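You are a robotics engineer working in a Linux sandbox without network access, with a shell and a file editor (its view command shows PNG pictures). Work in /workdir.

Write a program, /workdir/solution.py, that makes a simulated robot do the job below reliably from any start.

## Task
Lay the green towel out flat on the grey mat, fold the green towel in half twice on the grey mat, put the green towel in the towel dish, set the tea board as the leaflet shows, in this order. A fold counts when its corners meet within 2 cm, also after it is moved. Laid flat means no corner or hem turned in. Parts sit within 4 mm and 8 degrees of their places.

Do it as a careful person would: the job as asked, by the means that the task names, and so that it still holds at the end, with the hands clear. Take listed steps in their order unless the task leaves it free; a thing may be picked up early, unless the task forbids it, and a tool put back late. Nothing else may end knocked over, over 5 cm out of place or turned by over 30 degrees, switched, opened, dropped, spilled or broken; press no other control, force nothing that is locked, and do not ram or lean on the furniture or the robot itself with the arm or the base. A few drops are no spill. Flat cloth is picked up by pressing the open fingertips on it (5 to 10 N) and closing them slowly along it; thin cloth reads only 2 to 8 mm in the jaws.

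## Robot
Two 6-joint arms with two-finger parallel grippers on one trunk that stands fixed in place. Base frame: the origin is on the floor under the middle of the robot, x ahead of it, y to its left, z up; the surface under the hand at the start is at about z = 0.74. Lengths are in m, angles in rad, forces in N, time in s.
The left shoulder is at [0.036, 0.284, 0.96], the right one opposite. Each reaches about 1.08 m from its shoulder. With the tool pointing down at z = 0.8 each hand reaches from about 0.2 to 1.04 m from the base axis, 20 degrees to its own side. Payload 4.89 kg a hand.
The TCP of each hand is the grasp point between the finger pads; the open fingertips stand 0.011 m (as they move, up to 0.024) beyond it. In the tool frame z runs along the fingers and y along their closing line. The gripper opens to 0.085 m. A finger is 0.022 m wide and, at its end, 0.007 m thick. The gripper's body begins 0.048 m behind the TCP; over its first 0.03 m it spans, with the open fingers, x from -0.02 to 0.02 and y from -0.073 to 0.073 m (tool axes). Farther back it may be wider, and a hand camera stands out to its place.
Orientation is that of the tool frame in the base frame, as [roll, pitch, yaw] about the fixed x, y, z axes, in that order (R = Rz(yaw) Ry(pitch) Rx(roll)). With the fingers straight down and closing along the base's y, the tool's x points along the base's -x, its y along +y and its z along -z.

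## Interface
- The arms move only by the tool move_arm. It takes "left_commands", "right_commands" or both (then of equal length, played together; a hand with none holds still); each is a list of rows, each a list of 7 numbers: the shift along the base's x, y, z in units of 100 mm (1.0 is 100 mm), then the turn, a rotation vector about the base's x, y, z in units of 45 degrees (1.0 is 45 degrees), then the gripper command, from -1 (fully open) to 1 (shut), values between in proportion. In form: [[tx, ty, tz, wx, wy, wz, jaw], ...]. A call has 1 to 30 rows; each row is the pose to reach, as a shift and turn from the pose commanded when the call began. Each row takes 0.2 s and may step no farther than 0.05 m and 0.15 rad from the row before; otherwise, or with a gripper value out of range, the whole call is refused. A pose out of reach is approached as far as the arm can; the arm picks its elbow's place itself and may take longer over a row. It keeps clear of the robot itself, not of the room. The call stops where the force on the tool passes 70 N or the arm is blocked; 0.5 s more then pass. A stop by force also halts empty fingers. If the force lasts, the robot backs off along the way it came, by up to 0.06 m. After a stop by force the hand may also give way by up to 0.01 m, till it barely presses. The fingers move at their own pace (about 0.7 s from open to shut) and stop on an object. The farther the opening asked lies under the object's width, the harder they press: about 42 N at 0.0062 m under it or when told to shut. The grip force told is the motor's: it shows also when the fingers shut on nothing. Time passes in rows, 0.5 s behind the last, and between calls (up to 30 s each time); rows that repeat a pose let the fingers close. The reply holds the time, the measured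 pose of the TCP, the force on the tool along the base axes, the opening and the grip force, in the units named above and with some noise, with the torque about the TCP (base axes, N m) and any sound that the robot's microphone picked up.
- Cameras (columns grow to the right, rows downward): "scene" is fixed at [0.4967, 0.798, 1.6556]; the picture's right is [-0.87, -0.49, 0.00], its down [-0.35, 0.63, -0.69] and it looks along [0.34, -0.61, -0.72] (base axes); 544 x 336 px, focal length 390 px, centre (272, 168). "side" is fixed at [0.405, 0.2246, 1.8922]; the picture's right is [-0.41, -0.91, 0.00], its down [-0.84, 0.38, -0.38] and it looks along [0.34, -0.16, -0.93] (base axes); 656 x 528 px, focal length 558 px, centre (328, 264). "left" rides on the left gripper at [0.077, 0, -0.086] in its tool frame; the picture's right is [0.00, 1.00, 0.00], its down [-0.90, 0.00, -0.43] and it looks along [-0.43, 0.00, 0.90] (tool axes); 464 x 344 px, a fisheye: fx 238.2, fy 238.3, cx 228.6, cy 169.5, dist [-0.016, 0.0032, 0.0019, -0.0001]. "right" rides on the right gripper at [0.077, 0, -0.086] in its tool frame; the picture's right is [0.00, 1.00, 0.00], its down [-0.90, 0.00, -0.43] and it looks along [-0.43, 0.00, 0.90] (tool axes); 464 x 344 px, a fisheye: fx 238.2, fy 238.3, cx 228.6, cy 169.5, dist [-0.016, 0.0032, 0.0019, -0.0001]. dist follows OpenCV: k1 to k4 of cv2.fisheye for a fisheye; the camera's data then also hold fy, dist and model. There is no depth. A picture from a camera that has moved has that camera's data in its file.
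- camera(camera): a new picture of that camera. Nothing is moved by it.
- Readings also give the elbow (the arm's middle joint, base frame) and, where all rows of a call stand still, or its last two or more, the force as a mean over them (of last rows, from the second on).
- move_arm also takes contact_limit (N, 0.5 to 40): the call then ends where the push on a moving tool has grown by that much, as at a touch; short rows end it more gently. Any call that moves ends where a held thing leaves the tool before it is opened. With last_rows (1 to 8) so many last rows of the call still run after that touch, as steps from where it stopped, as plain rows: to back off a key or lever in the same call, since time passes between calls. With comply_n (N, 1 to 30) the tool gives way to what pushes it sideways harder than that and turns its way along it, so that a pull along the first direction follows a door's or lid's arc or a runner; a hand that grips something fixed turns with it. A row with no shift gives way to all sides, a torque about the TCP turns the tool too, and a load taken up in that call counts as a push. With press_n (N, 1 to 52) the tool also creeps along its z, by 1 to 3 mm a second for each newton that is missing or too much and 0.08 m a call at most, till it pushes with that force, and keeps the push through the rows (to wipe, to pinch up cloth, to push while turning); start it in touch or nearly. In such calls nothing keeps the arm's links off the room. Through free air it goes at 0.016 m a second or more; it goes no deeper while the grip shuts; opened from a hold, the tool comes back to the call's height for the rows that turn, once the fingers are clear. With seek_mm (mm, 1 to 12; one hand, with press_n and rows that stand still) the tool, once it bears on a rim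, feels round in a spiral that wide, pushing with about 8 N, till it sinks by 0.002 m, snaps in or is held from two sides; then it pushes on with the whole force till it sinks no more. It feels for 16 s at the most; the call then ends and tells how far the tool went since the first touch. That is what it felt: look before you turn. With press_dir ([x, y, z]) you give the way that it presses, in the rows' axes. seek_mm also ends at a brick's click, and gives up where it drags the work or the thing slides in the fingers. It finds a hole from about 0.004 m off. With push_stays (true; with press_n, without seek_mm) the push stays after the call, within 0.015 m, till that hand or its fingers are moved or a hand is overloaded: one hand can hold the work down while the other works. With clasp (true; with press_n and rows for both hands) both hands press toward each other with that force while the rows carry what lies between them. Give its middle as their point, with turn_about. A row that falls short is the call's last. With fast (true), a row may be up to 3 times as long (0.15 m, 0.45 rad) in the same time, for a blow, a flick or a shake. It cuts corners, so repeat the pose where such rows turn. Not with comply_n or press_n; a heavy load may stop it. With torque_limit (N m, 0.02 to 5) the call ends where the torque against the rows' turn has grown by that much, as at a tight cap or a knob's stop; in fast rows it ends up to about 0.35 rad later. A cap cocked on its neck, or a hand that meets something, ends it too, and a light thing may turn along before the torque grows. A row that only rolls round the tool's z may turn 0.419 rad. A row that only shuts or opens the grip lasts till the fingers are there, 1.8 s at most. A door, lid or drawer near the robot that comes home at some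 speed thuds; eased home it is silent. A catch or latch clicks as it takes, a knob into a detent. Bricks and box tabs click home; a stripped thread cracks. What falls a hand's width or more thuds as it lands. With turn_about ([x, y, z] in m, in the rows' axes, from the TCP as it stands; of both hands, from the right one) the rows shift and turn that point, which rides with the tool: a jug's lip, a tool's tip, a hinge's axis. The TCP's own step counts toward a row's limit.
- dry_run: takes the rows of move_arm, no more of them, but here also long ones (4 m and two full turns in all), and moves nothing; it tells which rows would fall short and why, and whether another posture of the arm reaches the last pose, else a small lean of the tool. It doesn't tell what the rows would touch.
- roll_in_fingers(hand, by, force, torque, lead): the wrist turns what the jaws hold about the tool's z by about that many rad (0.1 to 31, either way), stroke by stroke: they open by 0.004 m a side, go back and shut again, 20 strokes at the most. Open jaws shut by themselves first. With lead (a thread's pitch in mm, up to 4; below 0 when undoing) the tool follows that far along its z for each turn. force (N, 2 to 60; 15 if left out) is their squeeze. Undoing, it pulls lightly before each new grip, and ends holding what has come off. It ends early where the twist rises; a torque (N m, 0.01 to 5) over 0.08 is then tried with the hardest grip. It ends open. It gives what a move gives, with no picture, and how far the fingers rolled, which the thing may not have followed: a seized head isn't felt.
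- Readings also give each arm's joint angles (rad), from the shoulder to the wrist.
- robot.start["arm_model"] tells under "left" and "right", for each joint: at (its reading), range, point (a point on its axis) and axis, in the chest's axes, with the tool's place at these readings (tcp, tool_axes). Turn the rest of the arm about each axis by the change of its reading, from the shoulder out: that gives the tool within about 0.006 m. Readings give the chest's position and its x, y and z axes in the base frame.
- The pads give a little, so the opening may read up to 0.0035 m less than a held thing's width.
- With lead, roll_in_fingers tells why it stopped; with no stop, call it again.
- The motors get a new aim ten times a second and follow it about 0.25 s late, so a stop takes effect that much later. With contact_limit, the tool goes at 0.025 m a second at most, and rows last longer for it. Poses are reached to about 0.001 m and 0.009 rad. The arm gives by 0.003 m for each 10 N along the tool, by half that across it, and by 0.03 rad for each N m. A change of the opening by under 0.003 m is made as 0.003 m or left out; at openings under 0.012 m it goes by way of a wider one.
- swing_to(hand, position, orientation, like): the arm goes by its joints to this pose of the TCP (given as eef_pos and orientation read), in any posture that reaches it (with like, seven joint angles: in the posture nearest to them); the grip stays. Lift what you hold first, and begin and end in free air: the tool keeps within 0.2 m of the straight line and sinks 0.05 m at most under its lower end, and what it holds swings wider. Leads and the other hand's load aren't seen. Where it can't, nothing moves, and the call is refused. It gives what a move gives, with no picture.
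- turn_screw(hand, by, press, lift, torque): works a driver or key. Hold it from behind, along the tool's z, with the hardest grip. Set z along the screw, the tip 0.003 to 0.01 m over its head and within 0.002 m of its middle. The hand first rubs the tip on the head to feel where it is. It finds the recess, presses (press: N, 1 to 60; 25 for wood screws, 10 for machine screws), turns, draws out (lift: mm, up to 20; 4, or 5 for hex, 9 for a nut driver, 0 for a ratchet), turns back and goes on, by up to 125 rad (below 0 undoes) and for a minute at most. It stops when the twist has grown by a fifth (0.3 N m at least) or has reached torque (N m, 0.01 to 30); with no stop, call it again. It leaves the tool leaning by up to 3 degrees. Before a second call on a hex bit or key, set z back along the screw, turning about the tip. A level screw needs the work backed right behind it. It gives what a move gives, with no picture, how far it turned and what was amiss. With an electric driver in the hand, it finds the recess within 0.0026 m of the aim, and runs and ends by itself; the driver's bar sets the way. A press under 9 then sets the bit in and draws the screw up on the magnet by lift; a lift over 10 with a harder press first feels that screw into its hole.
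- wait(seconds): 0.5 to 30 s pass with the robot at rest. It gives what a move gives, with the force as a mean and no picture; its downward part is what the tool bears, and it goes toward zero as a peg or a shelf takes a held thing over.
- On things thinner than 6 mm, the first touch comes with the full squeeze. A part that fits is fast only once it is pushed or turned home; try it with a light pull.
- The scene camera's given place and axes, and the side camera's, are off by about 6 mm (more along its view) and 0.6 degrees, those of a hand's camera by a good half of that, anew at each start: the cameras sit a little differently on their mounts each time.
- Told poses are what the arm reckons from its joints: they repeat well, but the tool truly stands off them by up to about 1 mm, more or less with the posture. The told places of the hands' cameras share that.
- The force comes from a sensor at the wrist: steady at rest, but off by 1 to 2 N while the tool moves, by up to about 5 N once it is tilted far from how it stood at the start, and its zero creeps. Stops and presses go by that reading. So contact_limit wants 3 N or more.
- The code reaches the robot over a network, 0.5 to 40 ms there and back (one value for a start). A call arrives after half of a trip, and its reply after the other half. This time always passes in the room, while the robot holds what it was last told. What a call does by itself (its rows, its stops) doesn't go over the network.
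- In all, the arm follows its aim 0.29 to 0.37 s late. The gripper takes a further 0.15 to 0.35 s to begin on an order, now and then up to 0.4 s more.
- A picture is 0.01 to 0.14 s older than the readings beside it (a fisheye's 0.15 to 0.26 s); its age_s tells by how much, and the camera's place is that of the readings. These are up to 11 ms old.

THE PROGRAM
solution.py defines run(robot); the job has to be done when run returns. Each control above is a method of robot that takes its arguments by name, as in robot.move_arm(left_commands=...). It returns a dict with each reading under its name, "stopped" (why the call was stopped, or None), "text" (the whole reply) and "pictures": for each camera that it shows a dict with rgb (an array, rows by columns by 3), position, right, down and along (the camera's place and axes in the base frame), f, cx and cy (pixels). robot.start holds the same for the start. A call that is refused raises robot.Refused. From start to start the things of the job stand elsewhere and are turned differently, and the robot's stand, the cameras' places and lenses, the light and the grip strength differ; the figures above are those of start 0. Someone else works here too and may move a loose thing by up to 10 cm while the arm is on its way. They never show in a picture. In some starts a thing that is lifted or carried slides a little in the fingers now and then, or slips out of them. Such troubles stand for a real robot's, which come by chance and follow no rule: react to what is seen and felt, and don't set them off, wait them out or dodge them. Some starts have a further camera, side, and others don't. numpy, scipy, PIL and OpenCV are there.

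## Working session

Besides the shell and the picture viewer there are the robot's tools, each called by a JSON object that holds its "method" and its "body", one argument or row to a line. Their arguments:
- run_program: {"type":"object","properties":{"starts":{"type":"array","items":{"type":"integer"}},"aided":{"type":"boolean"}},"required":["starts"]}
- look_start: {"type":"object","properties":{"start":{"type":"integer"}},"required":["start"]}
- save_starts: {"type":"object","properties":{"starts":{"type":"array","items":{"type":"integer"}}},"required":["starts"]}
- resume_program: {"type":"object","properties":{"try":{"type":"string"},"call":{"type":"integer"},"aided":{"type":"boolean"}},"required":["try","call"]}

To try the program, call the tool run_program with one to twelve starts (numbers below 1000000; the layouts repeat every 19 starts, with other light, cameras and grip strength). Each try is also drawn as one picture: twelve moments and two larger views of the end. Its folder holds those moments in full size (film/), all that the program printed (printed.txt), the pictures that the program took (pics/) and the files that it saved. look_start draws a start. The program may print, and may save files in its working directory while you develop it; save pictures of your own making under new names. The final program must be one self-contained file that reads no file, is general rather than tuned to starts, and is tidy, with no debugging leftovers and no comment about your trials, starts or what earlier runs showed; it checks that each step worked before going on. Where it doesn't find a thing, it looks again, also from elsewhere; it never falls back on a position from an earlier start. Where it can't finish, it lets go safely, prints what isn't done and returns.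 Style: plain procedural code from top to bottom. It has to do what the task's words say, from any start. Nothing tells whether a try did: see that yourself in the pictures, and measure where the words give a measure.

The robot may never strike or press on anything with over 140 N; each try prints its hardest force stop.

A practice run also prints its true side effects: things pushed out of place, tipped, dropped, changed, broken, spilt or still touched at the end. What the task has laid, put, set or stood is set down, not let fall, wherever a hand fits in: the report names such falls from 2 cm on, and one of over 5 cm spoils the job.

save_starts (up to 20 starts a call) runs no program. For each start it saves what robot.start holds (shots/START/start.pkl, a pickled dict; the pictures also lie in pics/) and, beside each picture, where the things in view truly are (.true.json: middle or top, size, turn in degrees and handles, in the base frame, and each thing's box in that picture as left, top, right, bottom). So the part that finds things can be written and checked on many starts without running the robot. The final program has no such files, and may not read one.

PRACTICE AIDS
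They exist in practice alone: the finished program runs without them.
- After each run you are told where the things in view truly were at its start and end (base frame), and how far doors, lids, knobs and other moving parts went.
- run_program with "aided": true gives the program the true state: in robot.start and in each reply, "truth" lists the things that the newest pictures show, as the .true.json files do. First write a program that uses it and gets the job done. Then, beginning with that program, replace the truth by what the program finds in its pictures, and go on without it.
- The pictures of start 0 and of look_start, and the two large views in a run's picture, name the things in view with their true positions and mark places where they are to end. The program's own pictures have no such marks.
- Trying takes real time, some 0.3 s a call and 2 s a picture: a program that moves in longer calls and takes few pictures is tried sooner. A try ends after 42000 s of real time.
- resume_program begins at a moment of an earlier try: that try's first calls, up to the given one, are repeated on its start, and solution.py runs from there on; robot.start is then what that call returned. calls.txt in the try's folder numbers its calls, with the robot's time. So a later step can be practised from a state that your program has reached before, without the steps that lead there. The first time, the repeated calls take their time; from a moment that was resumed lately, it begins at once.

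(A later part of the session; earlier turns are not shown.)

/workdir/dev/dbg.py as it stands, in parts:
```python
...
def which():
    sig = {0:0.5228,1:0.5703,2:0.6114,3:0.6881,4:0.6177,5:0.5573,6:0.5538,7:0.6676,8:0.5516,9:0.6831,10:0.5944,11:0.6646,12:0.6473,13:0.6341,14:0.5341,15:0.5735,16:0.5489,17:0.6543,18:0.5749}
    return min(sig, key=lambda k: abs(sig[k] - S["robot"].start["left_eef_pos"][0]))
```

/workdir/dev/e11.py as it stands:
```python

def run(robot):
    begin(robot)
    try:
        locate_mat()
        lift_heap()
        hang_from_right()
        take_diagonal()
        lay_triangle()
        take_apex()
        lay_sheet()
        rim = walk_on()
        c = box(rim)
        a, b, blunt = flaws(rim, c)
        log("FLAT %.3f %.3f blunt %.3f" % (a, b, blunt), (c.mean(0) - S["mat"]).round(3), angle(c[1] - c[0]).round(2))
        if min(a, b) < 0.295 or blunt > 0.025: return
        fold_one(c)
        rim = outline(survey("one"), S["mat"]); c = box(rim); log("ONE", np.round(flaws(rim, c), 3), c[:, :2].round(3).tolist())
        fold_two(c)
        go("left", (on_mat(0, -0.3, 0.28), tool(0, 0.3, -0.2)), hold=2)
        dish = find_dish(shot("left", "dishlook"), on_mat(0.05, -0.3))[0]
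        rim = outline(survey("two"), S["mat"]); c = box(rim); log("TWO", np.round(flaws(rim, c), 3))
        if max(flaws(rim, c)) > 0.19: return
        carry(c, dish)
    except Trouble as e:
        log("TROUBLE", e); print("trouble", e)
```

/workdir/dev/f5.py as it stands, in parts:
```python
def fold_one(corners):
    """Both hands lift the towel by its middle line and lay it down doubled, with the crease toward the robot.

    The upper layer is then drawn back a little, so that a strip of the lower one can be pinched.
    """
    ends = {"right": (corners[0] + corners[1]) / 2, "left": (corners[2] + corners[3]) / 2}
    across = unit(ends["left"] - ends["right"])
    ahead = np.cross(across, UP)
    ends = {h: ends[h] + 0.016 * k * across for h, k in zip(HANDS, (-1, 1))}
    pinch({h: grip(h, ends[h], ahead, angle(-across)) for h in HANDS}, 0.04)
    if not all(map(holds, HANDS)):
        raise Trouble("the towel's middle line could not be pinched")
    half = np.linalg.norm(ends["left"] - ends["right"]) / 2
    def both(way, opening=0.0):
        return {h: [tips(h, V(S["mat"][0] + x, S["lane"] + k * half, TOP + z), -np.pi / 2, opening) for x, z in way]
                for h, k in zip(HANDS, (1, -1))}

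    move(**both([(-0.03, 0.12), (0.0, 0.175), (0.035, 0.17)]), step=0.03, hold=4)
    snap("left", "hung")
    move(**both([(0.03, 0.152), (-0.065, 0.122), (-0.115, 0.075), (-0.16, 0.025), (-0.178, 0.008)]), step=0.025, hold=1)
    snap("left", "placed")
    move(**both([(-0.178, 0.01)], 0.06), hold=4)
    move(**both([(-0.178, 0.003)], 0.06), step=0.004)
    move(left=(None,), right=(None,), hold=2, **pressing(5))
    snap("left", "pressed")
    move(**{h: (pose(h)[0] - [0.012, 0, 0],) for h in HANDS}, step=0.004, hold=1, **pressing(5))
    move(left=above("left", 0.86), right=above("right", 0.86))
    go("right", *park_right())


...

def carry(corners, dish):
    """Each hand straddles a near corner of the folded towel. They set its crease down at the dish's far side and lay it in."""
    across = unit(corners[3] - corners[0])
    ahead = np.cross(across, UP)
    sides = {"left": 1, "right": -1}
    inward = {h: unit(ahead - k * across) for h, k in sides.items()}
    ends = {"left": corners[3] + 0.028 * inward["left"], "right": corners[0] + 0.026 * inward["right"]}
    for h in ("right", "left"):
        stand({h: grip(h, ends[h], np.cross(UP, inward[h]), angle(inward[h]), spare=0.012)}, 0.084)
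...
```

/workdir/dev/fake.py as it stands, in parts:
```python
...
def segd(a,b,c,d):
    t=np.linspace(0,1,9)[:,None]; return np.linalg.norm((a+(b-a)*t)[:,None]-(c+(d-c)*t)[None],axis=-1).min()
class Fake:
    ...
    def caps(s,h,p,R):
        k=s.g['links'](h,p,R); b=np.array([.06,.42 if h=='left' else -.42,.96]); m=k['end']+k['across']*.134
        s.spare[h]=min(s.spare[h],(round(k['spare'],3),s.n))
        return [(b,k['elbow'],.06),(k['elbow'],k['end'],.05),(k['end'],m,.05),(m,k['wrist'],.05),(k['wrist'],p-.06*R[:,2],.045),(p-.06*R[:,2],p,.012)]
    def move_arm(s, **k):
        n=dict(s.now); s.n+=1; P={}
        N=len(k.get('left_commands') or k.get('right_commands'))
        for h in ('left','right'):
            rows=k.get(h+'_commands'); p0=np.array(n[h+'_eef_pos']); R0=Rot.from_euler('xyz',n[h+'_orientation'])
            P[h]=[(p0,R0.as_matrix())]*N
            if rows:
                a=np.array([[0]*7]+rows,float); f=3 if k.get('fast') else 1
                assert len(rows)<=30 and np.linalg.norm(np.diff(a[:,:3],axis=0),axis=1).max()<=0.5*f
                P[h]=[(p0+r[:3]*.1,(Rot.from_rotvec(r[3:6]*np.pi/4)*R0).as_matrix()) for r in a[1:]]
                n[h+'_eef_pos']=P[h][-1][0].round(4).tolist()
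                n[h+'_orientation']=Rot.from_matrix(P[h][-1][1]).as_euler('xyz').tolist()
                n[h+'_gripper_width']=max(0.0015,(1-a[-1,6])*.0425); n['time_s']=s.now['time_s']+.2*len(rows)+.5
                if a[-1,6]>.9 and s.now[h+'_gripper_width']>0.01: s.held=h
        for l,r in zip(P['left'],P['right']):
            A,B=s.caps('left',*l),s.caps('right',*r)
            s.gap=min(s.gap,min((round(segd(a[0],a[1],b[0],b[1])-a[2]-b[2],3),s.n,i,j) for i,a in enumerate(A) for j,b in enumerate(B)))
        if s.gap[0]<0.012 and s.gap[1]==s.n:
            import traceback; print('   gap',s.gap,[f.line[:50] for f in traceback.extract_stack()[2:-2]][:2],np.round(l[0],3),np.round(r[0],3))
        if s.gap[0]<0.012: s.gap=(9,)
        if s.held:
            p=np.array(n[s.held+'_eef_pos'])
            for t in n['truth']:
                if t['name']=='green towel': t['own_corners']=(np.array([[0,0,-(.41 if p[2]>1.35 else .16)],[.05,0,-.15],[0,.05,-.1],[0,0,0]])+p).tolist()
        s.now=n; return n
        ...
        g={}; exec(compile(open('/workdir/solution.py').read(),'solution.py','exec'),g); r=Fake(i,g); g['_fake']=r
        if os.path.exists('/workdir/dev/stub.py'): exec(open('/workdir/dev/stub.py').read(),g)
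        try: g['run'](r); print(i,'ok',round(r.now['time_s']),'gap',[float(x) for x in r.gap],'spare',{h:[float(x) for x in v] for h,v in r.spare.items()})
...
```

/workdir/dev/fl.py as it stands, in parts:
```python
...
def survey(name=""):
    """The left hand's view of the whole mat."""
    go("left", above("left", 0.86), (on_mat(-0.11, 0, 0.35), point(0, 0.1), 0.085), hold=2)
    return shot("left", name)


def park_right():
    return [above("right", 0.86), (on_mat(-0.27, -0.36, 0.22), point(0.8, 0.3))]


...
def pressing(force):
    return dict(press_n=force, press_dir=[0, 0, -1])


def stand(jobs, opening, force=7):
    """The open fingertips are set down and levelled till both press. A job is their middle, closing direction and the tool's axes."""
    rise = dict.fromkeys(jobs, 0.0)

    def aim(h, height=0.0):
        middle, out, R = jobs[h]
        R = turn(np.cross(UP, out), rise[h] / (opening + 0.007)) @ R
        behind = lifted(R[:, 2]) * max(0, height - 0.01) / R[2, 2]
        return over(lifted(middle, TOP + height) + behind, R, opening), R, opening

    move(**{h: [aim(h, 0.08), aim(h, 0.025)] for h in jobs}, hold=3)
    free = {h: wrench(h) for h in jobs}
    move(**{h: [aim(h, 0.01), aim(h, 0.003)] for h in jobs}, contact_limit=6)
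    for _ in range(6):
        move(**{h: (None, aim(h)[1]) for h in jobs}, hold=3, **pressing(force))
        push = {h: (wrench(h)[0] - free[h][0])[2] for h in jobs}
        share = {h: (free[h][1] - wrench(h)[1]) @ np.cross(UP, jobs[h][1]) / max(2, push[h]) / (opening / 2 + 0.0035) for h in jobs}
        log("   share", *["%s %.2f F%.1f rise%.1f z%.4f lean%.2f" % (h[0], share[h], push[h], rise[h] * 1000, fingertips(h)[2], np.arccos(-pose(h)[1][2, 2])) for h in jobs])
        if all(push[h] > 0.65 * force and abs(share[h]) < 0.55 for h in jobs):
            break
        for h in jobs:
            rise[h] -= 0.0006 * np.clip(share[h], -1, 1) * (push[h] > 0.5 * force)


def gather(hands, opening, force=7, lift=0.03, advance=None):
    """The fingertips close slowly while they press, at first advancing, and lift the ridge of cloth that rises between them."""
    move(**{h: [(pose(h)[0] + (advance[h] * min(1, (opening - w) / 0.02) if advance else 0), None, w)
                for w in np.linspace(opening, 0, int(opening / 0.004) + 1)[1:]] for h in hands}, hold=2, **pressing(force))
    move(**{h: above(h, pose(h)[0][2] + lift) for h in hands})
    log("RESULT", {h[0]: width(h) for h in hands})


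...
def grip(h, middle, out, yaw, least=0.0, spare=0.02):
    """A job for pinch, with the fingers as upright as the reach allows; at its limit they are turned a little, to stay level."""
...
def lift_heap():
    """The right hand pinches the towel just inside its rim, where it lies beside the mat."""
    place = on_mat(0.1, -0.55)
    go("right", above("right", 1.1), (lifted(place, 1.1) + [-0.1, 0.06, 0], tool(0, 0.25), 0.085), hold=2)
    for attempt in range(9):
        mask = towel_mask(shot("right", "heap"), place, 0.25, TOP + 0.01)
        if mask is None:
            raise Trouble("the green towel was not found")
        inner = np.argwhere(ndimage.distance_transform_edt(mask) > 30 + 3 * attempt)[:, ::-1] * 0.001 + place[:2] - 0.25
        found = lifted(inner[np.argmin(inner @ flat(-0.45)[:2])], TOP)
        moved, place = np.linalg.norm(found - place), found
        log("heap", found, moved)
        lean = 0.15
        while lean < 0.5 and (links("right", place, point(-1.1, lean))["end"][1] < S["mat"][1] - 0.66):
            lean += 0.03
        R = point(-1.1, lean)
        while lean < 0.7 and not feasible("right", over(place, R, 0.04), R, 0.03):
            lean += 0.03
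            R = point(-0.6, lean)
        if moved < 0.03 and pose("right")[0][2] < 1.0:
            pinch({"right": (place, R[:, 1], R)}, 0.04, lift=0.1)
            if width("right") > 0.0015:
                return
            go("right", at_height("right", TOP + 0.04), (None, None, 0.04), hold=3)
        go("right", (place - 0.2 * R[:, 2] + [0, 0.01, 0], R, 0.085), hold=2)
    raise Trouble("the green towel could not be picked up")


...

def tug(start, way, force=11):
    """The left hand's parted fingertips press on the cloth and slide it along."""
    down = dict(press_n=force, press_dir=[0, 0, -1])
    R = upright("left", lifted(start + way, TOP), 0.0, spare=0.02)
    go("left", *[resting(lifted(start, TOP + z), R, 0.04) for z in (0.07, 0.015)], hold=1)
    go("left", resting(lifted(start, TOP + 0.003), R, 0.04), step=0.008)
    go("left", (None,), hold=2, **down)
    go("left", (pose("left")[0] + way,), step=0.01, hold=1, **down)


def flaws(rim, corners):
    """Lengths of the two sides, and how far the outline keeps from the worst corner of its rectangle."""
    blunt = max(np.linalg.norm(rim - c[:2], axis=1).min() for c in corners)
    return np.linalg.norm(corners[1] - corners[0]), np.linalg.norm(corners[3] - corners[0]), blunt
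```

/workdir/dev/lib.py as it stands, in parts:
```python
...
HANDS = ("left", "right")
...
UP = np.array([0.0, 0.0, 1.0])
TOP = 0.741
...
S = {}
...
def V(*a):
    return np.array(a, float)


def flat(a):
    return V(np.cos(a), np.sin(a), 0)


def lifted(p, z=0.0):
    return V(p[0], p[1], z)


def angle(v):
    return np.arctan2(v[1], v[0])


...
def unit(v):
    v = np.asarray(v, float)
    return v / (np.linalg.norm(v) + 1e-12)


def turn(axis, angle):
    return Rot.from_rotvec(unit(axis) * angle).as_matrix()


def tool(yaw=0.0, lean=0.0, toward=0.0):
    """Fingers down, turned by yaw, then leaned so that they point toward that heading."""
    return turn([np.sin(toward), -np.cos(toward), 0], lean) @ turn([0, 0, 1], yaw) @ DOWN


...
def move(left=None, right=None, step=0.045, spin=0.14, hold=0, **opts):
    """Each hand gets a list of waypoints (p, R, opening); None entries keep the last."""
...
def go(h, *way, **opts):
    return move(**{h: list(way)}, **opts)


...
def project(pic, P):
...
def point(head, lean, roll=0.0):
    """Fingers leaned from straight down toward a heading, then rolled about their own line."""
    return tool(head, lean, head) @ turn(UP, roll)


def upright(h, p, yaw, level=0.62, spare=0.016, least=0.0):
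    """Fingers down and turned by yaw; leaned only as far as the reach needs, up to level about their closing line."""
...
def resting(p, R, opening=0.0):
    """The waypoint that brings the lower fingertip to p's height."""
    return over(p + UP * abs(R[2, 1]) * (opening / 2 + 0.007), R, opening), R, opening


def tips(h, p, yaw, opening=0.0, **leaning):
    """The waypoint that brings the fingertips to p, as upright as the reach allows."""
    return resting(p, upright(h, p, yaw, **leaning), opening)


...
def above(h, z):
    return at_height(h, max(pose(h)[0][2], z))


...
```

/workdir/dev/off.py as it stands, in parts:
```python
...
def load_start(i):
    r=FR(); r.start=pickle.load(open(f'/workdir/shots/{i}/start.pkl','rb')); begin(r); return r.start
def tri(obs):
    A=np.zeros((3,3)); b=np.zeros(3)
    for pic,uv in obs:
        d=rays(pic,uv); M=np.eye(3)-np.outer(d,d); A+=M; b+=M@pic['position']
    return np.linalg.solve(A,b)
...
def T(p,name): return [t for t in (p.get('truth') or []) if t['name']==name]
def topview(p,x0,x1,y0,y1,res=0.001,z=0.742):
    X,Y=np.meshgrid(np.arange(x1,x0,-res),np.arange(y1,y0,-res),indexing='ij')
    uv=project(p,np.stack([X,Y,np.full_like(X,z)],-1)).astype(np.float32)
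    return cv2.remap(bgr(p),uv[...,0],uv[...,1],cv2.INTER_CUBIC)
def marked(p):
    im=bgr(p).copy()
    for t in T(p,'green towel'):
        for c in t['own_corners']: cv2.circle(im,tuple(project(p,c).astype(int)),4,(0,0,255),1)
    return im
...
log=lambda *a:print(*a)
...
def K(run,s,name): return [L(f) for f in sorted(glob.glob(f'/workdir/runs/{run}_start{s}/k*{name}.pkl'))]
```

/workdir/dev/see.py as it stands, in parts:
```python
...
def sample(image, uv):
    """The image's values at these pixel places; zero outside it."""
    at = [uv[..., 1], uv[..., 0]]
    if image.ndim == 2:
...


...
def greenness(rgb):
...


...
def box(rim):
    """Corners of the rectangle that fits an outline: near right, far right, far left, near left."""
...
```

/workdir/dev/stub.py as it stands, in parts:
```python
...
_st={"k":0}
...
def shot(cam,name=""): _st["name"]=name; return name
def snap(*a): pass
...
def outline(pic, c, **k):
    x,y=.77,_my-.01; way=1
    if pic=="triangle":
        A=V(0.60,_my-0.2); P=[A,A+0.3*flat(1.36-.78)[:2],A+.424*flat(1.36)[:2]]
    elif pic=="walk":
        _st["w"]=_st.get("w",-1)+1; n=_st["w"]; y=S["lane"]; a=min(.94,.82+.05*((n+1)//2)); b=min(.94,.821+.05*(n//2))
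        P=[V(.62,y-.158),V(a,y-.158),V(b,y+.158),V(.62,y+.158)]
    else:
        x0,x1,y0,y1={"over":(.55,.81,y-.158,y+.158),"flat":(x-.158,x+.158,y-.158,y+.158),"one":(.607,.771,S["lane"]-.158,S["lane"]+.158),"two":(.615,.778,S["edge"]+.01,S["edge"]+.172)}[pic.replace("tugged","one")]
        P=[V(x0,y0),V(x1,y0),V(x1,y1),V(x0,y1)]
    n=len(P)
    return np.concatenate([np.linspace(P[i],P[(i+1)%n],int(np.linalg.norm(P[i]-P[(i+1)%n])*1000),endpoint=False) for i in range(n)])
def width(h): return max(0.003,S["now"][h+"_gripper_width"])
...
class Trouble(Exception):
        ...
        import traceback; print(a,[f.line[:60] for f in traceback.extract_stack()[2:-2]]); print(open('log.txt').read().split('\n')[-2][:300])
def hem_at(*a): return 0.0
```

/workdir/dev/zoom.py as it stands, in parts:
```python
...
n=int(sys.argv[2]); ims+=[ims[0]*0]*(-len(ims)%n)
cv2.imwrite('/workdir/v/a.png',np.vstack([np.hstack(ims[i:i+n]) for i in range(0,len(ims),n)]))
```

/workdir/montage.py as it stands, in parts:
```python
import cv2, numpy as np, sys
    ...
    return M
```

```bash
cd /workdir && python3 - <<'E'
import re
s=open('dev/fake.py').read()
s=s.replace("return [(b,k['elbow'],.06),(k['elbow'],k['end'],.05),","o=k['across']*.138\n        return [(b+o,k['elbow']+o,.06),(k['elbow']+o,k['elbow'],.06),(k['elbow'],k['end'],.05),")
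s=s.replace("(p-.06*R[:,2],p,.012)]","(p-.06*R[:,2],p,.012),(p-.055*R[:,2]-.05*R[:,1],p-.055*R[:,2]+.05*R[:,1],.018),(p-.09*R[:,2],p-.09*R[:,2]+.08*R[:,0],.022)]")
open('dev/fake.py','w').write(s)
E
cat > /tmp/t.py <<'E'
exec(open('/workdir/dev/off.py').read())
from fake import *
load_start(0)
g=dict(links=links); f=Fake(0,g)
names='upper elbow fore w1 w2 hand fing knuck cam'.split()
def gap(l,r):
    A,B=f.caps('left',*l),f.caps('right',*r)
    return sorted((round(segd(a[0],a[1],b[0],b[1])-a[2]-b[2],3),names[i],names[j]) for i,a in enumerate(A) for j,b in enumerate(B))[:3]
if __name__=='__main__':
  for l,r in [([0.7993, 0.3875, 0.8435],[0.5668, 0.2292, 0.8919]),([0.8002, 0.3311, 0.8435],[0.5965, 0.2585, 0.872]),([0.797, 0.4348, 0.8435],[0.5656, 0.2938, 0.8885]),([0.7923, 0.4199, 0.8431],[0.5612, 0.2753, 0.8954]),([0.8037, 0.3399, 0.8446],[0.5996, 0.2598, 0.8717])]:
    print(gap((V(*l),tool(0,-0.45,0)),(V(*r),point(0.3,0.15))))
  for lane in (0.24,0.29,0.34,0.4,0.435):
    L_=resting(V(.775,lane,TOP),tool(0,-.5,0),.04)[:2]
    for least in (0,0.3):
      for z in (0,0.04,0.1,0.175):
        R=grip('right',V(.62,lane,0),V(0,1,0),0,least,0.014)[2] if 'grip' in globals() else upright('right',V(.62,lane,TOP),0,least=least)
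        R_=resting(V(.62,lane,TOP+z),R,.04)[:2]
        print(lane,least,z,np.arccos(-R[2,2]).round(2),gap((L_[0]+z*UP,L_[1]),R_)[:2])
E
cd dev && python3 /tmp/t.py
```

```text
[(np.float64(0.045), 'elbow', 'w2'), (np.float64(0.045), 'upper', 'w2'), (np.float64(0.05), 'elbow', 'hand')]
[(np.float64(0.039), 'elbow', 'w2'), (np.float64(0.039), 'upper', 'w2'), (np.float64(0.048), 'elbow', 'w1')]
[(np.float64(0.019), 'elbow', 'w2'), (np.float64(0.019), 'upper', 'w2'), (np.float64(0.024), 'elbow', 'hand')]
[(np.float64(0.025), 'elbow', 'w2'), (np.float64(0.025), 'upper', 'w2'), (np.float64(0.03), 'elbow', 'hand')]
[(np.float64(0.04), 'elbow', 'w2'), (np.float64(0.04), 'upper', 'w2'), (np.float64(0.049), 'elbow', 'w1')]
0.24 0 0 0.0 [(np.float64(0.062), 'cam', 'hand'), (np.float64(0.069), 'fore', 'w2')]
0.24 0 0.04 0.0 [(np.float64(0.062), 'cam', 'hand'), (np.float64(0.065), 'fore', 'w2')]
0.24 0 0.1 0.0 [(np.float64(0.057), 'fore', 'w2'), (np.float64(0.062), 'cam', 'hand')]
0.24 0 0.175 0.0 [(np.float64(0.048), 'elbow', 'w1'), (np.float64(0.048), 'elbow', 'w2')]
0.24 0.3 0 0.3 [(np.float64(0.082), 'elbow', 'w2'), (np.float64(0.082), 'upper', 'w2')]
0.24 0.3 0.04 0.3 [(np.float64(0.065), 'elbow', 'w2'), (np.float64(0.065), 'upper', 'w2')]
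0.24 0.3 0.1 0.3 [(np.float64(0.038), 'elbow', 'w2'), (np.float64(0.038), 'upper', 'w2')]
0.24 0.3 0.175 0.3 [(np.float64(0.007), 'elbow', 'w2'), (np.float64(0.007), 'upper', 'w2')]
0.29 0 0 0.0 [(np.float64(0.057), 'fore', 'w2'), (np.float64(0.062), 'cam', 'hand')]
0.29 0 0.04 0.0 [(np.float64(0.053), 'fore', 'w2'), (np.float64(0.058), 'fore', 'hand')]
0.29 0 0.1 0.0 [(np.float64(0.043), 'fore', 'w2'), (np.float64(0.048), 'fore', 'hand')]
0.29 0 0.175 0.0 [(np.float64(0.035), 'fore', 'w2'), (np.float64(0.04), 'elbow', 'w1')]
0.29 0.3 0 0.3 [(np.float64(0.076), 'fore', 'w2'), (np.float64(0.081), 'fore', 'hand')]
0.29 0.3 0.04 0.3 [(np.float64(0.065), 'fore', 'w2'), (np.float64(0.067), 'elbow', 'w2')]
0.29 0.3 0.1 0.3 [(np.float64(0.036), 'elbow', 'w2'), (np.float64(0.036), 'upper', 'w2')]
0.29 0.3 0.175 0.3 [(np.float64(-0.001), 'elbow', 'w1'), (np.float64(-0.001), 'elbow', 'w2')]
0.34 0 0 0.28 [(np.float64(0.062), 'fore', 'w2'), (np.float64(0.067), 'fore', 'hand')]
0.34 0 0.04 0.28 [(np.float64(0.051), 'fore', 'w2'), (np.float64(0.056), 'fore', 'hand')]
0.34 0 0.1 0.28 [(np.float64(0.034), 'fore', 'w2'), (np.float64(0.035), 'elbow', 'w1')]
0.34 0 0.175 0.28 [(np.float64(-0.007), 'elbow', 'w1'), (np.float64(-0.007), 'elbow', 'w2')]
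0.34 0.3 0 0.3 [(np.float64(0.064), 'fore', 'w2'), (np.float64(0.069), 'fore', 'hand')]
0.34 0.3 0.04 0.3 [(np.float64(0.052), 'fore', 'w2'), (np.float64(0.057), 'fore', 'hand')]
0.34 0.3 0.1 0.3 [(np.float64(0.034), 'elbow', 'w2'), (np.float64(0.034), 'upper', 'w2')]
0.34 0.3 0.175 0.3 [(np.float64(-0.009), 'elbow', 'w1'), (np.float64(-0.009), 'elbow', 'w2')]
0.4 0 0 0.71 [(np.float64(0.095), 'upper', 'w2'), (np.float64(0.101), 'upper', 'hand')]
0.4 0 0.04 0.71 [(np.float64(0.075), 'upper', 'w2'), (np.float64(0.081), 'upper', 'w1')]
0.4 0 0.1 0.71 [(np.float64(0.041), 'upper', 'w2'), (np.float64(0.046), 'upper', 'w1')]
0.4 0 0.175 0.71 [(np.float64(-0.011), 'elbow', 'w2'), (np.float64(-0.009), 'upper', 'w2')]
0.4 0.3 0 0.71 [(np.float64(0.095), 'upper', 'w2'), (np.float64(0.101), 'upper', 'hand')]
0.4 0.3 0.04 0.71 [(np.float64(0.075), 'upper', 'w2'), (np.float64(0.081), 'upper', 'w1')]
0.4 0.3 0.1 0.71 [(np.float64(0.041), 'upper', 'w2'), (np.float64(0.046), 'upper', 'w1')]
0.4 0.3 0.175 0.71 [(np.float64(-0.011), 'elbow', 'w2'), (np.float64(-0.009), 'upper', 'w2')]
0.435 0 0 0.96 [(np.float64(0.106), 'upper', 'w2'), (np.float64(0.111), 'upper', 'hand')]
0.435 0 0.04 0.96 [(np.float64(0.085), 'upper', 'w2'), (np.float64(0.09), 'upper', 'hand')]
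0.435 0 0.1 0.96 [(np.float64(0.049), 'upper', 'w2'), (np.float64(0.054), 'upper', 'hand')]
0.435 0 0.175 0.96 [(np.float64(0.0), 'upper', 'w2'), (np.float64(0.005), 'upper', 'hand')]
0.435 0.3 0 0.96 [(np.float64(0.106), 'upper', 'w2'), (np.float64(0.111), 'upper', 'hand')]
0.435 0.3 0.04 0.96 [(np.float64(0.085), 'upper', 'w2'), (np.float64(0.09), 'upper', 'hand')]
0.435 0.3 0.1 0.96 [(np.float64(0.049), 'upper', 'w2'), (np.float64(0.054), 'upper', 'hand')]
0.435 0.3 0.175 0.96 [(np.float64(0.0), 'upper', 'w2'), (np.float64(0.005), 'upper', 'hand')]
```

```bash
cd /workdir && cat > /tmp/t2.py <<'E'
exec(open('/workdir/dev/off.py').read())
ims=[]
for s in (1,3,4,7,9,12,13,16):
    p=K('061',s,'left_margin')[0]; o=np.array(T(p,'green towel')[0]['own_corners'])
    c=o.mean(0); 
    im=topview(p,c[0]-0.035,c[0]+0.025,c[1]-0.075,c[1]+0.075,0.00033,0.7425).astype(np.float32)
    im=np.clip((im/255)**0.6*290,0,255).astype(np.uint8)
    cv2.putText(im,'%d %s'%(s,((o[:,0]-c[0])*1000).round().astype(int).tolist()),(2,14),0,0.45,(0,255,255)); ims.append(im)
print(p['position'],p['along'])
cv2.imwrite('/workdir/v/a.png',np.vstack([np.hstack(ims[i:i+2]) for i in range(0,8,2)]))
E
rm -f v/a.png; python3 /tmp/t2.py
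```

```text
[0.84211689 0.34708071 0.82795697] [-0.64626764 -0.43425397 -0.62750875]
```

View /workdir/v/a.png

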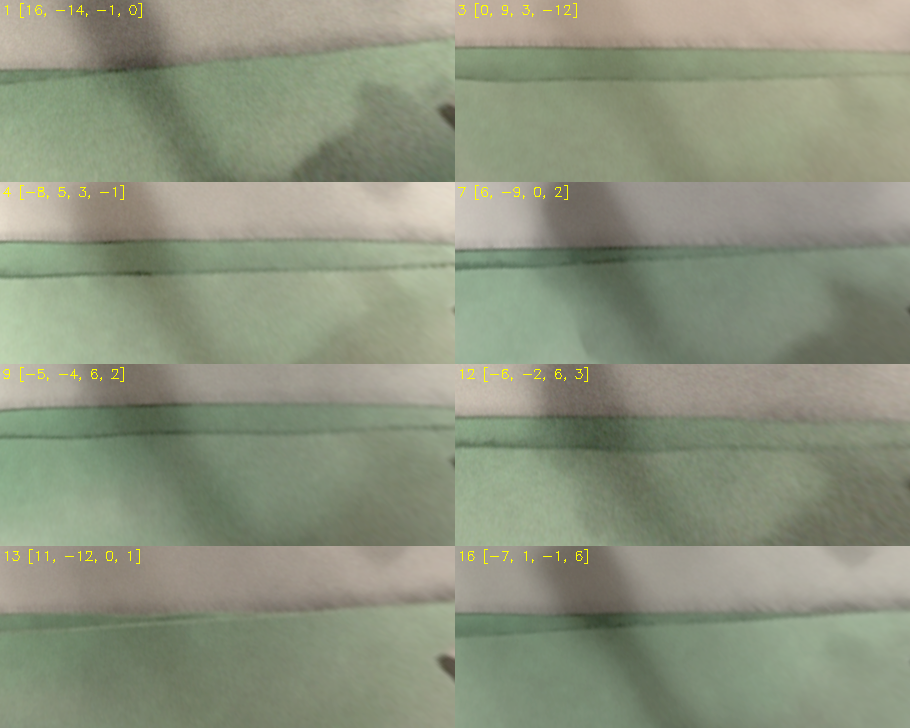

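```bash
cd /workdir && cat >> dev/see.py <<'E'


def hem_lines(pic, place, ahead):
    """How far ahead of that place the towel ends, and how wide a strip of its lower layer is bare there."""
    along, steps = np.linspace(-0.04, 0.04, 81), np.arange(-0.036, 0.014, 0.0002)

    def profile(offset, slope):
        points = lifted(place, TOP + 0.001) + along[:, None, None] * np.cross(UP, ahead) + (offset + steps + slope * along[:, None])[..., None] * ahead
        return sample(pic["rgb"], project(pic, points)) + 1

    def strongest(strength, offset):
        found = [(s.max(), steps[s.argmax()] + offset, slope) for slope in np.arange(-0.12, 0.125, 0.01) for s in [strength(profile(offset, slope))]]
        return max(found)

    _, end, slope = strongest(lambda rgb: -ndimage.gaussian_filter1d(greenness(rgb).mean(0), 5, order=1), 0.006)
    _, end, slope = strongest(lambda rgb: -ndimage.gaussian_filter1d(greenness(rgb).mean(0), 4, order=1), end)
    contrast, upper, slant = strongest(lambda rgb: ndimage.gaussian_filter1d(np.log(rgb.sum(-1)).mean(0), 3, order=2) * (steps < -0.003) * (steps > -0.028), end)
    log("   hem end %.4f slope %.2f bare %.4f slant %.2f contrast %.1f" % (end, slope, end - upper, slant - slope, contrast * 1e4))
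    return end, (end - upper if contrast > 8e-4 else 0.0), slant - slope
E
cat > /tmp/t2.py <<'E'
exec(open('/workdir/dev/off.py').read())
for s in (1,3,4,7,9,12,13,16):
    p=K('061',s,'left_margin')[0]; o=np.array(T(p,'green towel')[0]['own_corners'])
    print(s,end=''); hem_lines(p,o.mean(0),V(1,0,0))
    print('    ctl',end=''); hem_lines(p,o.mean(0)+[0,-.04,0],V(1,0,0))
E
python3 /tmp/t2.py
```

```text
1   hem end 0.0050 slope -0.09 bare 0.0030 slant 0.09 contrast 12.1
    ctl   hem end 0.0088 slope -0.10 bare 0.0176 slant 0.20 contrast 9.0
3   hem end 0.0086 slope 0.01 bare 0.0096 slant -0.02 contrast 47.0
    ctl   hem end 0.0080 slope 0.02 bare 0.0084 slant -0.05 contrast 34.2
4   hem end 0.0056 slope -0.01 bare 0.0104 slant -0.01 contrast 88.8
    ctl   hem end 0.0054 slope 0.01 bare 0.0090 slant -0.04 contrast 63.8
7   hem end 0.0032 slope -0.01 bare 0.0030 slant -0.05 contrast 58.2
    ctl   hem end 0.0036 slope -0.01 bare 0.0212 slant 0.01 contrast 5.6
9   hem end 0.0114 slope -0.01 bare 0.0092 slant 0.00 contrast 71.2
    ctl   hem end 0.0114 slope 0.01 bare 0.0086 slant -0.04 contrast 49.2
12   hem end 0.0070 slope 0.01 bare 0.0100 slant -0.01 contrast 45.0
    ctl   hem end 0.0062 slope 0.02 bare 0.0090 slant -0.02 contrast 29.8
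13   hem end 0.0028 slope -0.02 bare 0.0038 slant -0.04 contrast 18.7
    ctl   hem end 0.0044 slope -0.06 bare 0.0140 slant 0.18 contrast 8.2
16   hem end 0.0026 slope -0.01 bare 0.0030 slant -0.05 contrast 56.0
    ctl   hem end 0.0032 slope -0.02 bare 0.0040 slant 0.11 contrast 4.6
```

```bash
cd /workdir && sed -i 's/contrast > 8e-4/contrast > 0.0018/' dev/see.py && cp dev/f5.py dev/old/f5_061.py && python3 - <<'E'
s=open('dev/f5.py').read()
a=s.index('    move(**both([(-0.178, 0.01)], 0.06), hold=4)'); b=s.index('def carry(')
s=s[:a]+'''    move(**both([(-0.188, 0.009)], 0.022), hold=3)
    move(left=above("left", 0.86), right=above("right", 0.86))
    go("right", *park_right())


def bare_margin(corners):
    """The upper layer is drawn toward the crease until a strip of the lower one is bare. Gives the middle of the lower hem."""
    across = unit(corners[3] + corners[2] - corners[1] - corners[0])
    ahead = np.cross(across, UP)
    hem, crease = (corners[1] + corners[2]) / 2, (corners[0] + corners[3]) / 2
    for attempt in range(6):
        view = turn(UP, angle(ahead) + 0.6) @ tool(np.pi, 0.45, np.pi)
        go("left", above("left", 0.84), (lifted(hem, TOP + 0.08) - 0.02 * ahead, view, 0.085), (lifted(hem, TOP + 0.04) - 0.02 * ahead,), hold=2)
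        end, bare, slant = hem_lines(shot("left", "margin"), hem, ahead)
        hem = hem + end * ahead
        if bare > 0.0082:
            return hem
        go("left", above("left", 0.84))
        tug(crease + 0.028 * ahead, (bare - 0.0108) * ahead, force=7 + attempt, opening=0.07)
    raise Trouble("the lower layer's hem could not be bared")


def fold_two(corners, hem):
    """The hands pinch the middle of the crease and of the lower hem, and turn the hanging towel by a quarter.

    They draw it over the table's edge, which combs its layers together, back onto the mat.
    """
    across = unit(corners[3] + corners[2] - corners[1] - corners[0])
    ahead = np.cross(across, UP)
    hem = hem + across * ((corners[1] + corners[2]) / 2 - hem) @ across * 0
    ends = {"left": hem, "right": (corners[0] + corners[3]) / 2 + 0.011 * ahead}
    jobs = {"left": (hem, across, tool(angle(ahead), -0.5, angle(ahead))), "right": grip("right", ends["right"], across, angle(ahead), spare=0.014)}
    go("left", (lifted(hem, TOP + 0.14) + 0.02 * ahead + 0.03 * across, tool(angle(ahead), -0.25, angle(ahead)), 0.04))
    go("right", resting(lifted(ends["right"], TOP + 0.075) - 0.03 * ahead - 0.1 * across, jobs["right"][2], 0.04))
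    stand({"right": jobs["right"]}, 0.04, height=0.05)
    stand({"left": jobs["left"]}, 0.04)
    move(left=(None,), right=(None,), hold=2, **pressing(7))
    snap("left", "stood")
    gather(HANDS, 0.04)
    snap("left", "lifted")
    if not all(map(holds, HANDS)):
        raise Trouble("the folded towel's middle line could not be pinched")
    half, middle = np.linalg.norm(ends["left"] - ends["right"]) / 2 - 0.001, (ends["left"] + ends["right"]) / 2

    def both(way, opening=0.0):
        return {"left": [resting(lifted(p, TOP + z) + half * flat(yaw), turn([0, 1, 0], tilt) @ tool(yaw, -0.5, yaw), opening) for p, z, yaw, tilt in way],
                "right": [tips("right", lifted(p, TOP + z) - half * flat(yaw), yaw, opening) for p, z, yaw, _ in way]}

    def at(*way):
        return [(V(S["mat"][0] + x, S["edge"] + 0.012 + half, 0), z, np.pi / 2, tilt) for x, z, tilt in way]

    goal = at((-0.13, 0, 0))[0][0]
    move(**both([(middle + (goal - middle) * shift, z, angle(ahead) * (1 - t) + np.pi / 2 * t, 0) for shift, z, t in
                 ((0.1, 0.075, 0), (0.5, 0.125, 0.1), (0.9, 0.175, 0.3), (1, 0.175, 0.5), (1, 0.175, 0.75), (1, 0.175, 1))]), step=0.03, spin=0.1)
    move(**both(at((-0.29, 0.17, 0), (-0.3, 0.1, 0))), step=0.04, hold=2)
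    snap("left", "hung")
    tilt = 0.45 * (which() % 2)
    move(**both(at((-0.19, 0.095, 0), (-0.115, 0.055, tilt / 2), (-0.065, 0.018, tilt), (-0.05, 0.008, tilt))), step=0.025, hold=1)
    snap("left", "placed")
    move(**both(at((-0.04, 0.01, tilt)), 0.024), hold=4)
    move(left=above("left", 0.86), right=above("right", 0.86))
    go("right", *park_right())


'''+s[b:]
s=s.replace('''    hem = hem + across * ((corners[1] + corners[2]) / 2 - hem) @ across * 0\n''','')
s=s.replace('''laying''','laying').replace('''    """Both hands lift the towel by its middle line and lay it down doubled, with the crease toward the robot.

    The upper layer is then drawn back a little, so that a strip of the lower one can be pinched.
    """''','''    """Both hands lift the towel by its middle line and lay it down doubled, with the crease toward the robot."""''')
open('dev/f5.py','w').write(s)
s=open('dev/fl.py').read()
s=s.replace('def stand(jobs, opening, force=7):','def stand(jobs, opening, force=7, height=0.08):').replace('[aim(h, 0.08), aim(h, 0.025)]','[aim(h, height), aim(h, 0.025)]')
s=s.replace('def tug(start, way, force=11):','def tug(start, way, force=11, opening=0.04):').replace('R, 0.04) for z in (0.07, 0.015)]','R, opening) for z in (0.07, 0.015)]').replace('TOP + 0.003), R, 0.04), step=0.008)','TOP + 0.003), R, opening), step=0.008)')
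s=s.replace('step=0.01, hold=1, **down)','step=min(0.01, np.linalg.norm(way) / 2.9), hold=1, **down)')
s=s.replace('width("right") > 0.0015','width("right") > 0.0019')
open('dev/fl.py','w').write(s)
s=open('dev/e11.py').read()
s=s.replace('        fold_two(c)\n','''        hem = bare_margin(c)
        rim = outline(survey("staggered"), S["mat"]); c = box(rim); log("STAG", np.round(flaws(rim, c), 3))
        fold_two(c, hem)
''')
open('dev/e11.py','w').write(s)
s=open('dev/stub.py').read()
s=s.replace('pic.replace("tugged","one")','pic.replace("staggered","one")').replace('def hem_at(*a): return 0.0','def hem_lines(*a):\n    _st["h"]=_st.get("h",0)+1; return 0.0,0.01*(_st["h"]>1),0.0')
open('dev/stub.py','w').write(s)
E
sed -i 's/s.gap\[0\]<0.012/s.gap[0]<0.03/g' dev/fake.py; ./mk.sh dev/fl.py dev/f5.py dev/e11.py && python3 dev/fake.py 0 1 6 7 9 16 2>&1 | sed 's/np.float64//g' | cut -c1-260
```

```text
   gap ((0.028), 174, 7, 7) ['stand({h: grip(h, ends[h], np.cross(UP, inward[h])', 'move(**{h: [aim(h, height), aim(h, 0.025)] for h i'] [0.635 0.327 0.777] [0.645 0.209 0.775]
   gap ((0.029), 182, 7, 7) ['gather([h], 0.084, lift=0.004, advance={h: 0.005 *', 'move(**{h: [(pose(h)[0] + (advance[h] * min(1, (op'] [0.638 0.324 0.755] [0.645 0.209 0.775]
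   gap ((0.028), 183, 7, 7) ['gather([h], 0.084, lift=0.004, advance={h: 0.005 *', 'move(**{h: above(h, pose(h)[0][2] + lift) for h in'] [0.638 0.324 0.759] [0.645 0.209 0.775]
   gap ((0.017), 184, 7, 7) ['move(**both([(middle + 0.06 * ahead, 0.1), (middle'] [0.963 0.082 0.907] [ 0.96  -0.03   0.907]
   gap ((0.017), 185, 7, 7) ['move(**both(at((0.065, 0.12), (0.01, 0.07), (-0.04'] [0.831 0.08  0.774] [ 0.829 -0.028  0.774]
   gap ((0.017), 186, 7, 7) ['move(**{h: (None, None, 0.035) for h in HANDS}, ho'] [0.831 0.08  0.774] [ 0.829 -0.028  0.774]
   gap ((0.017), 187, 7, 7) ['move(left=above("left", 0.86), right=above("right"'] [0.831 0.08  0.86 ] [ 0.829 -0.028  0.86 ]
   gap ((0.017), 188, 7, 7) ['go("right", *park_right())', 'return move(**{h: list(way)}, **opts)'] [0.831 0.08  0.86 ] [0.54  0.01  0.961]
0 ok 391 gap [0.127, 189.0, 3.0, 5.0] spare {'left': [0.017, 184.0], 'right': [0.008, 9.0]}
   gap ((0.028), 174, 7, 7) ['stand({h: grip(h, ends[h], np.cross(UP, inward[h])', 'move(**{h: [aim(h, height), aim(h, 0.025)] for h i'] [0.635 0.385 0.777] [0.645 0.267 0.775]
   gap ((0.029), 182, 7, 7) ['gather([h], 0.084, lift=0.004, advance={h: 0.005 *', 'move(**{h: [(pose(h)[0] + (advance[h] * min(1, (op'] [0.638 0.382 0.755] [0.645 0.267 0.775]
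   gap ((0.028), 183, 7, 7) ['gather([h], 0.084, lift=0.004, advance={h: 0.005 *', 'move(**{h: above(h, pose(h)[0][2] + lift) for h in'] [0.638 0.382 0.759] [0.645 0.267 0.775]
   gap ((0.017), 184, 7, 7) ['move(**both([(middle + 0.06 * ahead, 0.1), (middle'] [0.963 0.082 0.907] [ 0.96  -0.03   0.907]
   gap ((0.017), 185, 7, 7) ['move(**both(at((0.065, 0.12), (0.01, 0.07), (-0.04'] [0.831 0.08  0.774] [ 0.829 -0.028  0.774]
   gap ((0.017), 186, 7, 7) ['move(**{h: (None, None, 0.035) for h in HANDS}, ho'] [0.831 0.08  0.774] [ 0.829 -0.028  0.774]
   gap ((0.017), 187, 7, 7) ['move(left=above("left", 0.86), right=above("right"'] [0.831 0.08  0.86 ] [ 0.829 -0.028  0.86 ]
   gap ((0.017), 188, 7, 7) ['go("right", *park_right())', 'return move(**{h: list(way)}, **opts)'] [0.831 0.08  0.86 ] [0.54  0.01  0.961]
1 ok 393 gap [0.127, 189.0, 3.0, 5.0] spare {'left': [0.017, 184.0], 'right': [0.007, 21.0]}
   gap ((0.01), 42, 5, 3) ['catch_lowest("left", -0.3, 2.0)', 'go(h, (lifted(top, 1.14) - 0.16 * flat(head + swin'] [0.604 0.008 1.14 ] [0.74  0.03  1.321]
   gap ((0.029), 43, 5, 3) ['catch_lowest("left", -0.3, 2.0)', 'go(other, at_height(other, pose(other)[0][2] + cha'] [0.604 0.008 1.14 ] [0.74  0.03  1.415]
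   gap ((0.028), 174, 7, 7) ['stand({h: grip(h, ends[h], np.cross(UP, inward[h])', 'move(**{h: [aim(h, height), aim(h, 0.025)] for h i'] [0.635 0.227 0.777] [0.645 0.109 0.775]
   gap ((0.029), 182, 7, 7) ['gather([h], 0.084, lift=0.004, advance={h: 0.005 *', 'move(**{h: [(pose(h)[0] + (advance[h] * min(1, (op'] [0.638 0.224 0.755] [0.645 0.109 0.775]
   gap ((0.028), 183, 7, 7) ['gather([h], 0.084, lift=0.004, advance={h: 0.005 *', 'move(**{h: above(h, pose(h)[0][2] + lift) for h in'] [0.638 0.224 0.759] [0.645 0.109 0.775]
   gap ((0.017), 184, 7, 7) ['move(**both([(middle + 0.06 * ahead, 0.1), (middle'] [ 0.959 -0.016  0.908] [ 0.963 -0.129  0.907]
   gap ((0.017), 185, 7, 7) ['move(**both(at((0.065, 0.12), (0.01, 0.07), (-0.04'] [ 0.831 -0.02   0.774] [ 0.829 -0.128  0.774]
   gap ((0.017), 186, 7, 7) ['move(**{h: (None, None, 0.035) for h in HANDS}, ho'] [ 0.831 -0.02   0.774] [ 0.829 -0.128  0.774]
   gap ((0.017), 187, 7, 7) ['move(left=above("left", 0.86), right=above("right"'] [ 0.831 -0.02   0.86 ] [ 0.829 -0.128  0.86 ]
   gap ((0.017), 188, 7, 7) ['go("right", *park_right())', 'return move(**{h: list(way)}, **opts)'] [ 0.831 -0.02   0.86 ] [ 0.54  -0.09   0.961]
6 ok 392 gap [0.136, 189.0, 3.0, 5.0] spare {'left': [0.011, 104.0], 'right': [0.017, 9.0]}
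   gap ((0.028), 174, 7, 7) ['stand({h: grip(h, ends[h], np.cross(UP, inward[h])', 'move(**{h: [aim(h, height), aim(h, 0.025)] for h i'] [0.635 0.427 0.777] [0.645 0.309 0.775]
   gap ((0.029), 182, 7, 7) ['gather([h], 0.084, lift=0.004, advance={h: 0.005 *', 'move(**{h: [(pose(h)[0] + (advance[h] * min(1, (op'] [0.638 0.424 0.755] [0.645 0.309 0.775]
   gap ((0.028), 183, 7, 7) ['gather([h], 0.084, lift=0.004, advance={h: 0.005 *', 'move(**{h: above(h, pose(h)[0][2] + lift) for h in'] [0.638 0.424 0.759] [0.645 0.309 0.775]
   gap ((0.023), 184, 7, 7) ['move(**both([(middle + 0.06 * ahead, 0.1), (middle'] [0.965 0.181 0.907] [0.955 0.068 0.908]
   gap ((0.017), 185, 7, 7) ['move(**both(at((0.065, 0.12), (0.01, 0.07), (-0.04'] [0.831 0.18  0.774] [0.829 0.072 0.774]
   gap ((0.017), 186, 7, 7) ['move(**{h: (None, None, 0.035) for h in HANDS}, ho'] [0.831 0.18  0.774] [0.829 0.072 0.774]
   gap ((0.017), 187, 7, 7) ['move(left=above("left", 0.86), right=above("right"'] [0.831 0.18  0.86 ] [0.829 0.072 0.86 ]
   gap ((0.017), 188, 7, 7) ['go("right", *park_right())', 'return move(**{h: list(way)}, **opts)'] [0.831 0.18  0.86 ] [0.54  0.11  0.961]
7 ok 392 gap [0.118, 189.0, 3.0, 5.0] spare {'left': [0.017, 184.0], 'right': [0.001, 10.0]}
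   gap ((0.028), 174, 7, 7) ['stand({h: grip(h, ends[h], np.cross(UP, inward[h])', 'move(**{h: [aim(h, height), aim(h, 0.025)] for h i'] [0.635 0.377 0.777] [0.645 0.259 0.775]
   gap ((0.029), 182, 7, 7) ['gather([h], 0.084, lift=0.004, advance={h: 0.005 *', 'move(**{h: [(pose(h)[0] + (advance[h] * min(1, (op'] [0.638 0.374 0.755] [0.645 0.259 0.775]
   gap ((0.028), 183, 7, 7) ['gather([h], 0.084, lift=0.004, advance={h: 0.005 *', 'move(**{h: above(h, pose(h)[0][2] + lift) for h in'] [0.638 0.374 0.759] [0.645 0.259 0.775]
   gap ((0.017), 184, 7, 7) ['move(**both([(middle + 0.06 * ahead, 0.1), (middle'] [0.964 0.132 0.907] [0.958 0.019 0.908]
   gap ((0.017), 185, 7, 7) ['move(**both(at((0.065, 0.12), (0.01, 0.07), (-0.04'] [0.831 0.13  0.774] [0.829 0.022 0.774]
   gap ((0.017), 186, 7, 7) ['move(**{h: (None, None, 0.035) for h in HANDS}, ho'] [0.831 0.13  0.774] [0.829 0.022 0.774]
   gap ((0.017), 187, 7, 7) ['move(left=above("left", 0.86), right=above("right"'] [0.831 0.13  0.86 ] [0.829 0.022 0.86 ]
   gap ((0.017), 188, 7, 7) ['go("right", *park_right())', 'return move(**{h: list(way)}, **opts)'] [0.831 0.13  0.86 ] [0.54  0.06  0.961]
9 ok 391 gap [0.123, 189.0, 3.0, 5.0] spare {'left': [0.018, 185.0], 'right': [0.005, 21.0]}
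   gap ((0.021), 42, 5, 3) ['catch_lowest("left", -0.3, 2.0)', 'go(h, (lifted(top, 1.14) - 0.16 * flat(head + swin'] [0.604 0.059 1.14 ] [0.74  0.08  1.321]
   gap ((0.028), 174, 7, 7) ['stand({h: grip(h, ends[h], np.cross(UP, inward[h])', 'move(**{h: [aim(h, height), aim(h, 0.025)] for h i'] [0.635 0.277 0.777] [0.645 0.159 0.775]
   gap ((0.029), 182, 7, 7) ['gather([h], 0.084, lift=0.004, advance={h: 0.005 *', 'move(**{h: [(pose(h)[0] + (advance[h] * min(1, (op'] [0.638 0.274 0.755] [0.645 0.159 0.775]
   gap ((0.028), 183, 7, 7) ['gather([h], 0.084, lift=0.004, advance={h: 0.005 *', 'move(**{h: above(h, pose(h)[0][2] + lift) for h in'] [0.638 0.274 0.759] [0.645 0.159 0.775]
   gap ((0.017), 184, 7, 7) ['move(**both([(middle + 0.06 * ahead, 0.1), (middle'] [0.961 0.033 0.907] [ 0.961 -0.08   0.907]
   gap ((0.017), 185, 7, 7) ['move(**both(at((0.065, 0.12), (0.01, 0.07), (-0.04'] [0.831 0.03  0.774] [ 0.829 -0.078  0.774]
   gap ((0.017), 186, 7, 7) ['move(**{h: (None, None, 0.035) for h in HANDS}, ho'] [0.831 0.03  0.774] [ 0.829 -0.078  0.774]
   gap ((0.017), 187, 7, 7) ['move(left=above("left", 0.86), right=above("right"'] [0.831 0.03  0.86 ] [ 0.829 -0.078  0.86 ]
   gap ((0.017), 188, 7, 7) ['go("right", *park_right())', 'return move(**{h: list(way)}, **opts)'] [0.831 0.03  0.86 ] [ 0.54  -0.04   0.961]
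16 ok 393 gap [0.131, 189.0, 3.0, 5.0] spare {'left': [0.017, 184.0], 'right': [0.007, 9.0]}
```

```bash
cd /workdir && sed -i 's/-a\[2\]-b\[2\],3),s.n,i,j)/-a[2]-b[2]+0.02*(i>=5 and j>=3),3),s.n,i,j)/' dev/fake.py && python3 dev/fake.py 0 6 | cut -c1-200
```

```text
0 ok 391 gap [0.037, 184.0, 7.0, 7.0] spare {'left': [0.017, 184.0], 'right': [0.008, 9.0]}
6 ok 392 gap [0.03, 42.0, 5.0, 3.0] spare {'left': [0.011, 104.0], 'right': [0.017, 9.0]}
```

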